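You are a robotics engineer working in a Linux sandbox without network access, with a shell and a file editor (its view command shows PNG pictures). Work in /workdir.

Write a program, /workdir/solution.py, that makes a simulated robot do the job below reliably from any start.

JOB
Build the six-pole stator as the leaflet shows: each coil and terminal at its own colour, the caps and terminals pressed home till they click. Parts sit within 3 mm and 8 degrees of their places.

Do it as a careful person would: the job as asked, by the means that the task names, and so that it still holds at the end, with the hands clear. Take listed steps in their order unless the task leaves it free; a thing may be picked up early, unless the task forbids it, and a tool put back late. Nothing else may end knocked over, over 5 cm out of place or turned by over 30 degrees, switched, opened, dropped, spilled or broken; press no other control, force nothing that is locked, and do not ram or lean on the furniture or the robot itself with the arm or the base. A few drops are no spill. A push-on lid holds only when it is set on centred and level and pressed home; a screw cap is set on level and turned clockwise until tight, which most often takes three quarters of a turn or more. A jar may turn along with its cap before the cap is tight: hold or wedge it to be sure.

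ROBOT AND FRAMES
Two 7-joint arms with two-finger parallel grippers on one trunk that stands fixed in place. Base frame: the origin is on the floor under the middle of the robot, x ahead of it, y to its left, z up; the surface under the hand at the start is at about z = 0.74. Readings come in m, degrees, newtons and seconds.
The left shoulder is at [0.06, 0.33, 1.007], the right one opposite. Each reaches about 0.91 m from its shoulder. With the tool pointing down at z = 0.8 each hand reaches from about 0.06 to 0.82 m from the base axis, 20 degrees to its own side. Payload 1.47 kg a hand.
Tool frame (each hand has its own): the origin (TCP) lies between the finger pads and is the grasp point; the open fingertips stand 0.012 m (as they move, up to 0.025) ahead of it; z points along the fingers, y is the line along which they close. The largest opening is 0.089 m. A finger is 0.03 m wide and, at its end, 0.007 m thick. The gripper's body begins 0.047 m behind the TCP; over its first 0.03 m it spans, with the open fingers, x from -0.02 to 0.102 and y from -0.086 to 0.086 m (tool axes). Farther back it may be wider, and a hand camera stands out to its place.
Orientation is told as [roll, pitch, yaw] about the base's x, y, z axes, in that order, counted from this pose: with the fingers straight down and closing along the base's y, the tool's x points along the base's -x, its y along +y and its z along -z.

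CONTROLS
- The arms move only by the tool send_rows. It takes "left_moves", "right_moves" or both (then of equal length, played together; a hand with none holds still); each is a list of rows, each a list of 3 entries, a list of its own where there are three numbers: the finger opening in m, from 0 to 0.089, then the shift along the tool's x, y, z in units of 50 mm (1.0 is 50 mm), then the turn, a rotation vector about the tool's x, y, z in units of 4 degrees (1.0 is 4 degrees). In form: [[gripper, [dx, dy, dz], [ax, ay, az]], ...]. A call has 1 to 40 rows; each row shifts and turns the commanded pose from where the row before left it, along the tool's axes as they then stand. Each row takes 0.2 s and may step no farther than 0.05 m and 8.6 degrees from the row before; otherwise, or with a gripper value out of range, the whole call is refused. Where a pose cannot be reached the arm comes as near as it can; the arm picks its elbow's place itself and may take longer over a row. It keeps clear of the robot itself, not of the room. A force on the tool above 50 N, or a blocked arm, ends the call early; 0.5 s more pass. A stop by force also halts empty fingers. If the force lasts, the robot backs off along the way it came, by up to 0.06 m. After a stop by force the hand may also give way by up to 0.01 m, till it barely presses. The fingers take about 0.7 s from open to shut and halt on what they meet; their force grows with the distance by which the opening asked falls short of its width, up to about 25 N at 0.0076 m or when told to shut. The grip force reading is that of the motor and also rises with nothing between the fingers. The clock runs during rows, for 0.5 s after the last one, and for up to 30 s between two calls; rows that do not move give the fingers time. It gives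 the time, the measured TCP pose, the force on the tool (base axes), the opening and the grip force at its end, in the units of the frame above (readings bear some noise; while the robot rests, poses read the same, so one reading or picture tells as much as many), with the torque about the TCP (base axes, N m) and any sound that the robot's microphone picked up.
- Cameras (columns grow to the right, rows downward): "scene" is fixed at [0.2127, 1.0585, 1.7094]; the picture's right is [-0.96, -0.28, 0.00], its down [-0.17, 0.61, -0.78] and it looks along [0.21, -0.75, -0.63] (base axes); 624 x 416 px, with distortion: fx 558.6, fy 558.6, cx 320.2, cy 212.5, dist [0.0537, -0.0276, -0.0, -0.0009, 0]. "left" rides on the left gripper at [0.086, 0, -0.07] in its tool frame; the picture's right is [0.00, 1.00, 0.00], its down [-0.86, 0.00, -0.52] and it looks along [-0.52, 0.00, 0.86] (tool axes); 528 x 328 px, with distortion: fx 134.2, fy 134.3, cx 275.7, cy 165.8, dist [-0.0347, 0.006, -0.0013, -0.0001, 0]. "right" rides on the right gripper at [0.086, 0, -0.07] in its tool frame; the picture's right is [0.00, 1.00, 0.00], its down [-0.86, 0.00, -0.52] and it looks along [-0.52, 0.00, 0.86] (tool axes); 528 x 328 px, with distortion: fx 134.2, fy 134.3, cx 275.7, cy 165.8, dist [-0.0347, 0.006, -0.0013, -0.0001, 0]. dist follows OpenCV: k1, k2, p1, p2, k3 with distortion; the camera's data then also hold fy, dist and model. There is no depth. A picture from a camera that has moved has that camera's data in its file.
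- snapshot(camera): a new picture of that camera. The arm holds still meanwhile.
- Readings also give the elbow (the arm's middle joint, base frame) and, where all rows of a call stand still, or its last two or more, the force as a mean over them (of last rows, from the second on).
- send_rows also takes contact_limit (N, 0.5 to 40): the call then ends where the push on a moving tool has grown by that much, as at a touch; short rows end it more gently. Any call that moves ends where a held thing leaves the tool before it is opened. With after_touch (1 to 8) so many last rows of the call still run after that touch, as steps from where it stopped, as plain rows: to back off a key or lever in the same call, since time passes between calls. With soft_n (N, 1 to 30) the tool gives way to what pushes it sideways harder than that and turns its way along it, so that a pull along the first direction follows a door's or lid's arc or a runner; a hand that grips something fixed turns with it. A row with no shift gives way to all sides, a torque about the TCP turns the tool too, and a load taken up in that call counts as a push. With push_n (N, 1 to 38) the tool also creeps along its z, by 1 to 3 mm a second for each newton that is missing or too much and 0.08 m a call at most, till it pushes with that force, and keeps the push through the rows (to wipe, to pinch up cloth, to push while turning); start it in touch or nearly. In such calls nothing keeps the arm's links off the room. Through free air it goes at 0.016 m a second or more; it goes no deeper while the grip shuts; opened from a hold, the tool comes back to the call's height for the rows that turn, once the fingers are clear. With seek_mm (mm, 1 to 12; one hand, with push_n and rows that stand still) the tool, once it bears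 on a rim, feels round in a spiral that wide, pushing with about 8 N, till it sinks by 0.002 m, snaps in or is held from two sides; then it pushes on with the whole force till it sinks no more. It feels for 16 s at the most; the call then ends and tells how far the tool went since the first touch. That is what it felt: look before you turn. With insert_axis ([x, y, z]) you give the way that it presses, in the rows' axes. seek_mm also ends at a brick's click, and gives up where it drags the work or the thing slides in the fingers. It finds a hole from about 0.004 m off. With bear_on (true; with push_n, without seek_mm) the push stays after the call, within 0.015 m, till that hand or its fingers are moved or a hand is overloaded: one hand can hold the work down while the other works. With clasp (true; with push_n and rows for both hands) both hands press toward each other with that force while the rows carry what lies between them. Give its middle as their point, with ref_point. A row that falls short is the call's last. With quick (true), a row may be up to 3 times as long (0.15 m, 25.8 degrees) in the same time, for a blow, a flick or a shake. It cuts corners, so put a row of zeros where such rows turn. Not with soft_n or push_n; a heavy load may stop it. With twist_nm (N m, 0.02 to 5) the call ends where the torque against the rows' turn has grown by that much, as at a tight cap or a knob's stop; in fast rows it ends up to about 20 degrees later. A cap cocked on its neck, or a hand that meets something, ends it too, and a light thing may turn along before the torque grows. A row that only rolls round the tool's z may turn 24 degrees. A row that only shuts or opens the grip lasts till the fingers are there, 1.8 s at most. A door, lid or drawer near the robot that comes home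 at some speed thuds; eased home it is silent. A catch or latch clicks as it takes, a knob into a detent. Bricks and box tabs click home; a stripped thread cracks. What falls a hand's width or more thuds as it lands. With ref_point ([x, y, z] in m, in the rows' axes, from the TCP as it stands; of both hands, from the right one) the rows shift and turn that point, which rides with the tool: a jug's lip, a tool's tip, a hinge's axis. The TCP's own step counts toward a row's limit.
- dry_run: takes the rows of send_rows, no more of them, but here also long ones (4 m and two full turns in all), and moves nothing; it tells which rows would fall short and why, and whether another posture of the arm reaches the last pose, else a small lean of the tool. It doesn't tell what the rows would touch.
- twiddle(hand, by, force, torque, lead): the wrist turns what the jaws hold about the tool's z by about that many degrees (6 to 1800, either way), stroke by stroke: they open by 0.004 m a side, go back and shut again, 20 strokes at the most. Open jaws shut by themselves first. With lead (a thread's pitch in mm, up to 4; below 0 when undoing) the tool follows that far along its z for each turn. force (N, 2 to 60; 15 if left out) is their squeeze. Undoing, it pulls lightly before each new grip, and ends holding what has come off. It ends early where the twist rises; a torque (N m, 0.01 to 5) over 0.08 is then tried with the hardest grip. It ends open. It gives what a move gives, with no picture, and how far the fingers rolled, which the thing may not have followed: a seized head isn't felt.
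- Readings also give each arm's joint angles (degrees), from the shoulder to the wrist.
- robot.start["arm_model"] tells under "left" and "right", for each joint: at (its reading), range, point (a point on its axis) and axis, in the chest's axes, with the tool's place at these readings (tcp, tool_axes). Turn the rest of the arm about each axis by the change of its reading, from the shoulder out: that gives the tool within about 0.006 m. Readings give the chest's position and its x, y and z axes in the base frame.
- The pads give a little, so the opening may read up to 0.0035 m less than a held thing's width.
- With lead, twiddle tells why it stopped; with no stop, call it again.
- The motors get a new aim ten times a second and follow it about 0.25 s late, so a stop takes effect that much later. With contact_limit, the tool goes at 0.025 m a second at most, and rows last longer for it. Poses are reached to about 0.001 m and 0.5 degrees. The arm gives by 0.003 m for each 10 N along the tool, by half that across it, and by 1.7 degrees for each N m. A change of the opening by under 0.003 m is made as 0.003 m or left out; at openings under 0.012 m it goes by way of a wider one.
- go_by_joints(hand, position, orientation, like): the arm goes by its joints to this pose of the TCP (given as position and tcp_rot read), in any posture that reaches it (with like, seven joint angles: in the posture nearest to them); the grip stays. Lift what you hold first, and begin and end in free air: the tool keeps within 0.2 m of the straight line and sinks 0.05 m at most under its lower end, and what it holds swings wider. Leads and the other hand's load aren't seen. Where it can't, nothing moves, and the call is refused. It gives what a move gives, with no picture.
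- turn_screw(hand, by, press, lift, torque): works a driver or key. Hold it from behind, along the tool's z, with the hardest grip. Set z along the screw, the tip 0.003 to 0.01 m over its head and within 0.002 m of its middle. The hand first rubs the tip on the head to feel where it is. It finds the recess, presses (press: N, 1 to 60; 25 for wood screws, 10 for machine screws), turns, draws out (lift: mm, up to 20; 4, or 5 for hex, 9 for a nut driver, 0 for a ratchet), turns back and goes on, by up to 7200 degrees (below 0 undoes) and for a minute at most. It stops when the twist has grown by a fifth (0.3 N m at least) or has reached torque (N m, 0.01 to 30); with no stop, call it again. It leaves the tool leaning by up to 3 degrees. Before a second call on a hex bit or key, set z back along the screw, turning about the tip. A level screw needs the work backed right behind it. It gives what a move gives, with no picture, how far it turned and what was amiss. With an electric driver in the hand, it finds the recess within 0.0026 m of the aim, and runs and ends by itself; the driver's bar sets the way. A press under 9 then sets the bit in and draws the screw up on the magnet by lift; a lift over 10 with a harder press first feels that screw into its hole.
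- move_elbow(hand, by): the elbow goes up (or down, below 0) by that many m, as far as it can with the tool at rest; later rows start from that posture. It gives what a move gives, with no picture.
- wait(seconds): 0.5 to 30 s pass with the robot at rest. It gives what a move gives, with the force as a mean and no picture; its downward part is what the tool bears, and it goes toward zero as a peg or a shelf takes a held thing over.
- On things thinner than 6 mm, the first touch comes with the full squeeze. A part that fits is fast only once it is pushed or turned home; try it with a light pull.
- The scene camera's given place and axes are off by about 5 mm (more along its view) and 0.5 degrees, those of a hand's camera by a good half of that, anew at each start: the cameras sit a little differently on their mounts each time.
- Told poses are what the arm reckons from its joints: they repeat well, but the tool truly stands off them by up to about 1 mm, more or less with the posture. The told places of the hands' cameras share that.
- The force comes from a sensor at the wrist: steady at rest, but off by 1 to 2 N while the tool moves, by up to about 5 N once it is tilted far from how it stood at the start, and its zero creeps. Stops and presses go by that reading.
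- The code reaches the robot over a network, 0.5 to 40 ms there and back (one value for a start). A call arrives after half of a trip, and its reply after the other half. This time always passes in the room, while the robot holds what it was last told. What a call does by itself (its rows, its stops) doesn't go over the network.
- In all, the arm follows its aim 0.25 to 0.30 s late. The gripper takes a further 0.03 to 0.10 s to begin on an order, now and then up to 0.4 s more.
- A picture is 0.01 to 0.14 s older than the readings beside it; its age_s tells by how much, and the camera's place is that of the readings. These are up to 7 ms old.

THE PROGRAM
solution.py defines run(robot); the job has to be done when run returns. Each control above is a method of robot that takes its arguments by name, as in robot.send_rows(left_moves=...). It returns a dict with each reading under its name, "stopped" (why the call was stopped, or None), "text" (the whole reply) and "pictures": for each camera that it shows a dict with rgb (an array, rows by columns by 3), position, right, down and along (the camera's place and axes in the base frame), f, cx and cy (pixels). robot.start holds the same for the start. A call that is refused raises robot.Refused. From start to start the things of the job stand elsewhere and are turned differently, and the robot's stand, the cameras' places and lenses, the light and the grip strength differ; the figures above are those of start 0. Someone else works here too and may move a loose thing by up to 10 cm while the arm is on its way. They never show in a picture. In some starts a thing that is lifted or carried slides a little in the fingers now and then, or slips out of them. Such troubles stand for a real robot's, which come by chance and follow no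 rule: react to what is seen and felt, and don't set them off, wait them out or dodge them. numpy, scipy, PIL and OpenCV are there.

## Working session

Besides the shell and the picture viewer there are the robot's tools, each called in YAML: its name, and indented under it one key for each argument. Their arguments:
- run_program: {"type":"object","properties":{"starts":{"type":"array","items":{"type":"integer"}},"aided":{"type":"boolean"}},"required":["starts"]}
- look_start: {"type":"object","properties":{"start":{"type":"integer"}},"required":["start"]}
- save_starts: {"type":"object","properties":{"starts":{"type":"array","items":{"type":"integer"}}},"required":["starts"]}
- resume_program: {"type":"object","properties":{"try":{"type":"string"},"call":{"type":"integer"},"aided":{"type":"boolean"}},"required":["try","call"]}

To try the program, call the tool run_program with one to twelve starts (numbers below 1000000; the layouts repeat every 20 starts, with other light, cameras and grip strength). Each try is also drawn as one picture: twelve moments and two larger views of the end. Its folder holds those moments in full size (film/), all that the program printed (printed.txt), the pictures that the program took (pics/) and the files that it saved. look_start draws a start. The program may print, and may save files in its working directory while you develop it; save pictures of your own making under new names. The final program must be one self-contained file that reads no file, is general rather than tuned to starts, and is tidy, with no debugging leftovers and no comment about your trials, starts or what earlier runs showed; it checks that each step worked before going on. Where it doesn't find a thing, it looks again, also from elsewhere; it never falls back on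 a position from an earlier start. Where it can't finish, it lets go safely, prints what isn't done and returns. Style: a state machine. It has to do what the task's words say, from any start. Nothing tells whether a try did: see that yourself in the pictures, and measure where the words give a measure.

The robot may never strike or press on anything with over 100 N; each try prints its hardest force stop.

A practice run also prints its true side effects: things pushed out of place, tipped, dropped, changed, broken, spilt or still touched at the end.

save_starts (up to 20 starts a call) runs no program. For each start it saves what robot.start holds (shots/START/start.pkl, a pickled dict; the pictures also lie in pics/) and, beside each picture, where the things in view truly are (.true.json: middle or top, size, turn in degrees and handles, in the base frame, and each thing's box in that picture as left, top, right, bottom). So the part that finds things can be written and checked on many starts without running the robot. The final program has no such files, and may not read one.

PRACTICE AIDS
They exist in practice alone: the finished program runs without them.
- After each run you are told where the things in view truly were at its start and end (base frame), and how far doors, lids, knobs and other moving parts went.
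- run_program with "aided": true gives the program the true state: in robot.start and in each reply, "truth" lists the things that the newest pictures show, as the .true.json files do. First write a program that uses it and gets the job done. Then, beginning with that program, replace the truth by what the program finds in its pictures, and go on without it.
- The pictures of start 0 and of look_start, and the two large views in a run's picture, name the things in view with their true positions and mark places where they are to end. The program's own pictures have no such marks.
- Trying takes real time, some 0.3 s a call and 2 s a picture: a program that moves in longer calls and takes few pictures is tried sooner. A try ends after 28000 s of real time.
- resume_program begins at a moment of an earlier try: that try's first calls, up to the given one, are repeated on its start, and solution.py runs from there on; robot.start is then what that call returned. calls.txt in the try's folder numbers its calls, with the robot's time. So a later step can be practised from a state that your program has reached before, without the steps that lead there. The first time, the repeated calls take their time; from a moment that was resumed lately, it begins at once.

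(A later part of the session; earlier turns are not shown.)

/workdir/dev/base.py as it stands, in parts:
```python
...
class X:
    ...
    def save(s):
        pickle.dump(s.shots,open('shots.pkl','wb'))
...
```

View /tmp/ev.png

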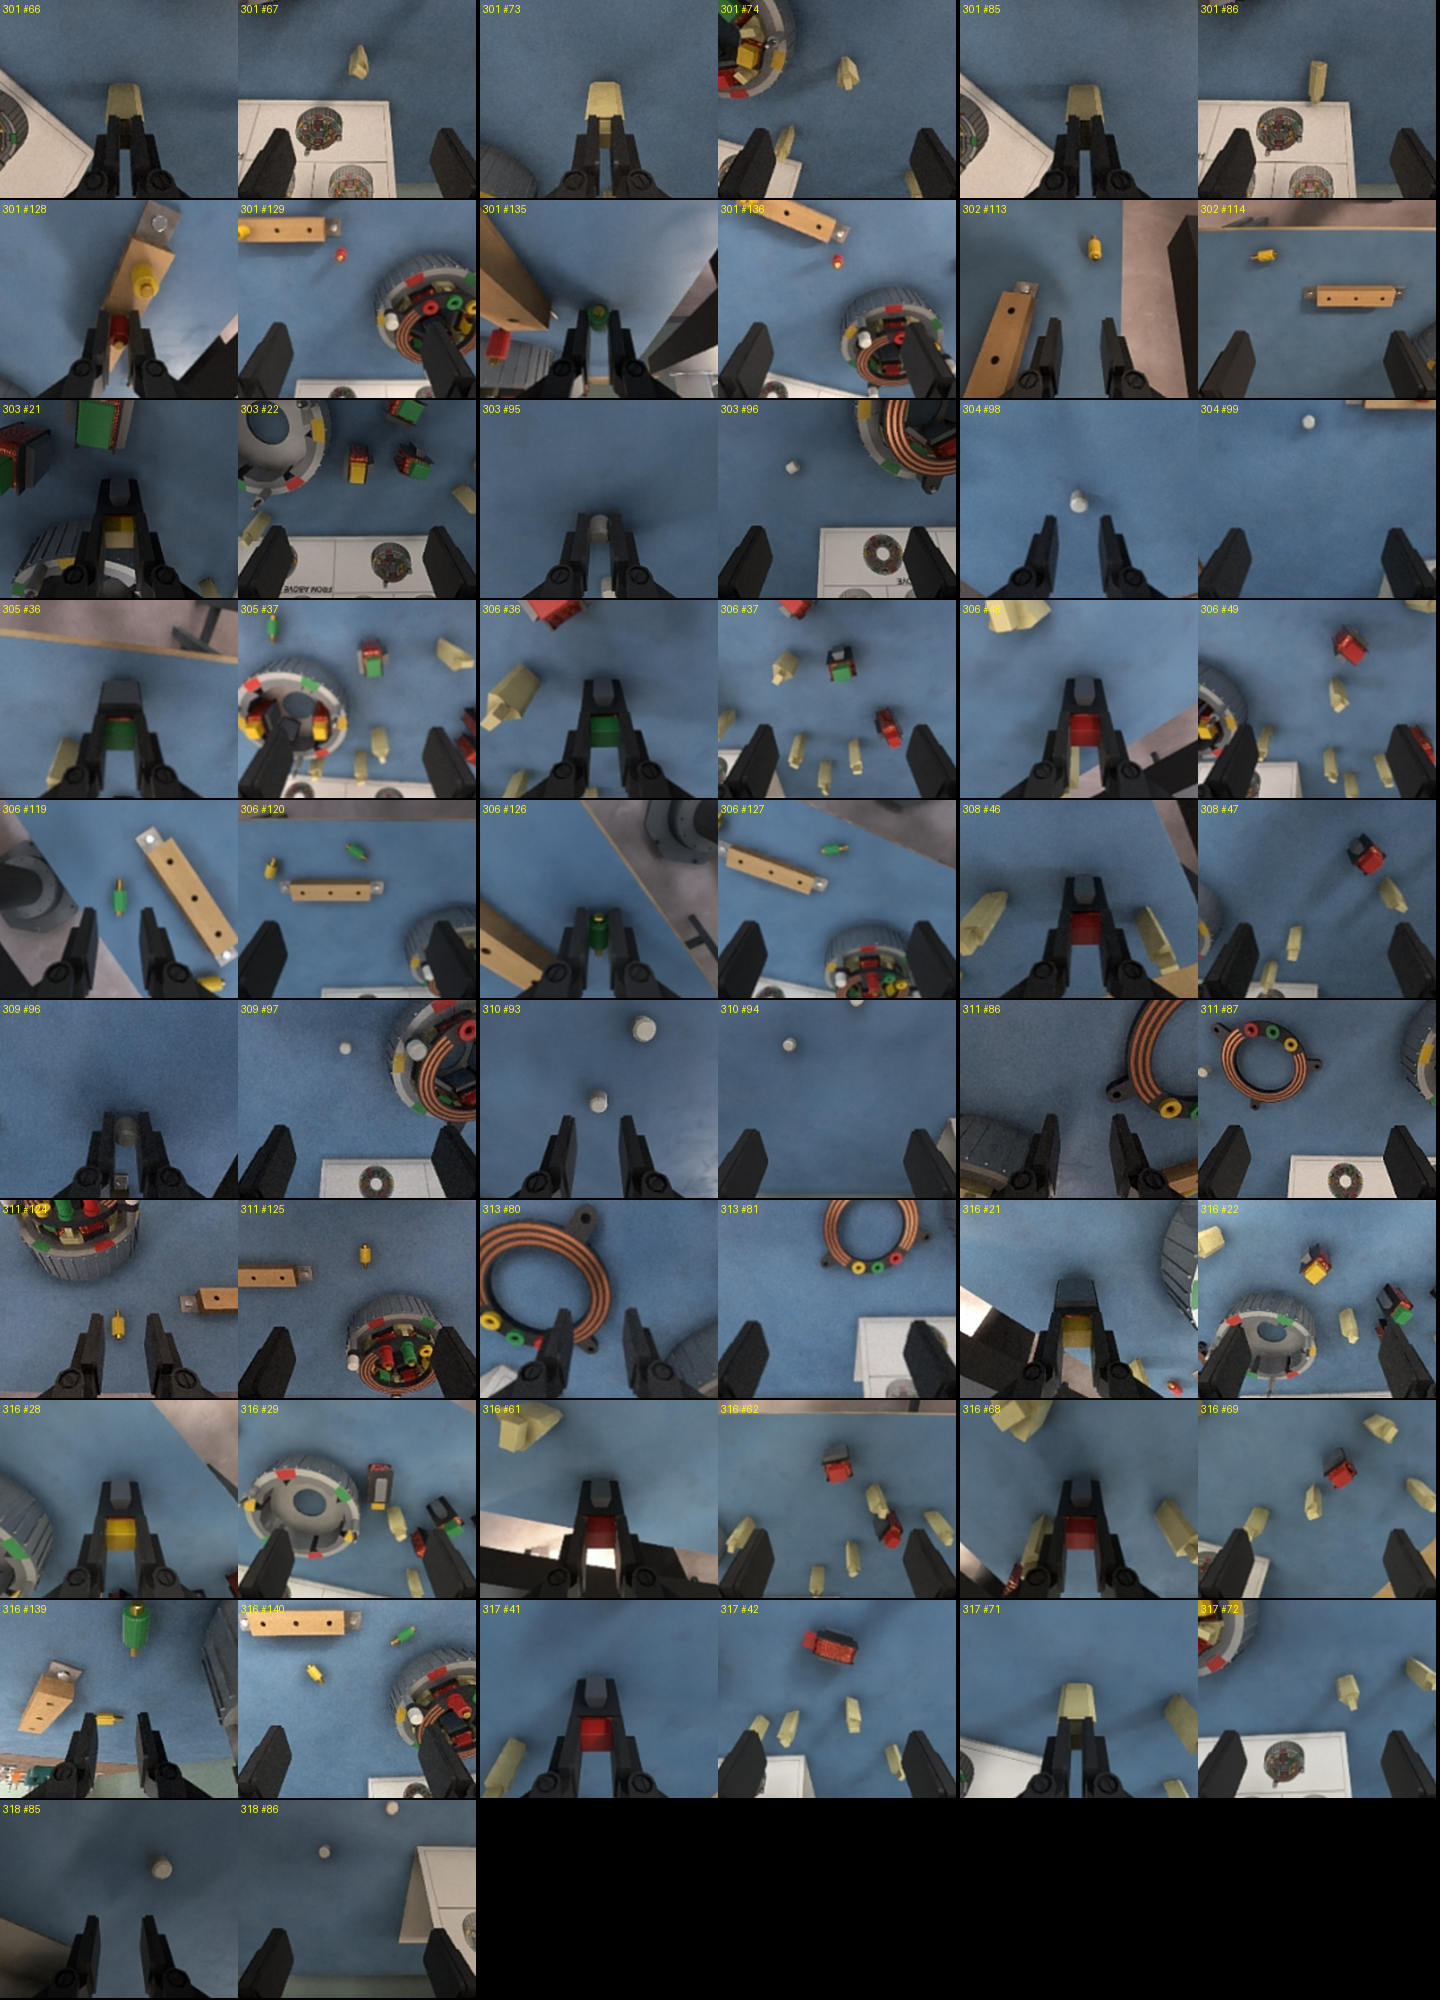

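```bash
cd /workdir && python3 - <<'E'
import glob
from PIL import Image,ImageDraw
m=Image.new('RGB',(6*238,2*200))
for r,(s,i) in enumerate(((317,100),(318,117))):
    ps=sorted(glob.glob(f'runs/039_start{s}/pics/*.png'),key=lambda p:int(p.split('/')[-1].split('_')[0]))
    ps=[p for p in ps if not p.split('/')[-1].startswith('000')]
    print(s,[p.split('/')[-1] for p in ps[i-3:i+6]])
    for k,j in enumerate((i-2,i-1,i,i+3,i+5,i+6)):
        c=Image.open(ps[j]).convert('RGB').crop((275-90,95,275+90,245)).resize((238,198),Image.LANCZOS)
        ImageDraw.Draw(c).text((3,3),f'{s} #{j}',fill=(255,255,0)); m.paste(c,(238*k,200*r))
m.save('/tmp/ev2.png')
E
md5sum solution.py; grep -nE "open\(|pickle|truth|import " solution.py
```

```text
317 ['538_left.png', '544_left.png', '550_left.png', '632_left.png', '636_left.png', '640_left.png', '644_left.png', '646_left.png', '650_left.png']
318 ['717_right.png', '723_right.png', '733_right.png', '817_right.png', '821_right.png', '825_right.png', '835_right.png', '837_right.png', '845_right.png']
36491c1d6de27152edcec64099a2f80b  solution.py
2:import contextlib
3:import functools
4:import heapq
5:import itertools
6:from collections import Counter, namedtuple
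8:import cv2
9:import numpy as np
10:from scipy import ndimage, spatial
11:from scipy.spatial.transform import Rotation
```

View /tmp/ev2.png

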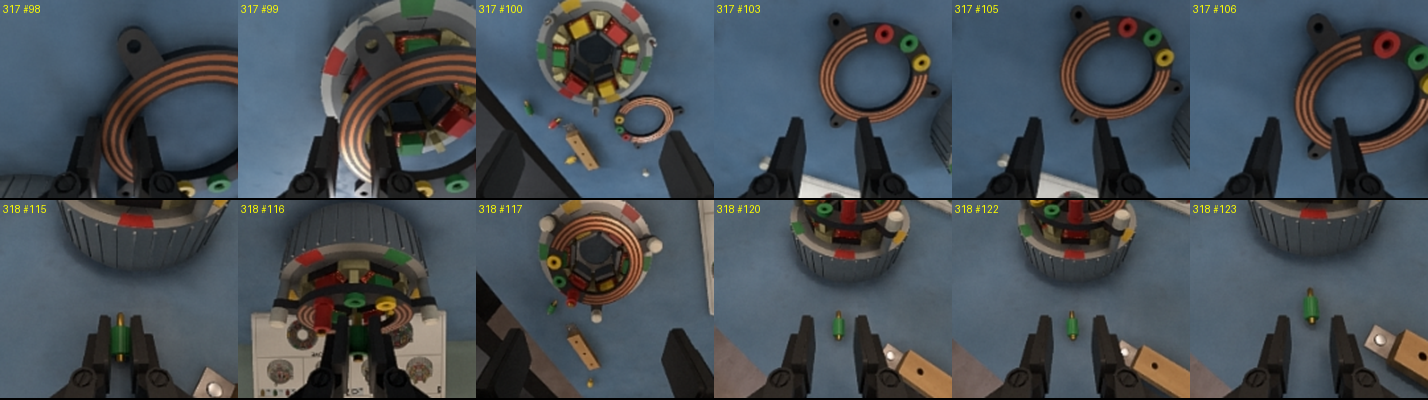

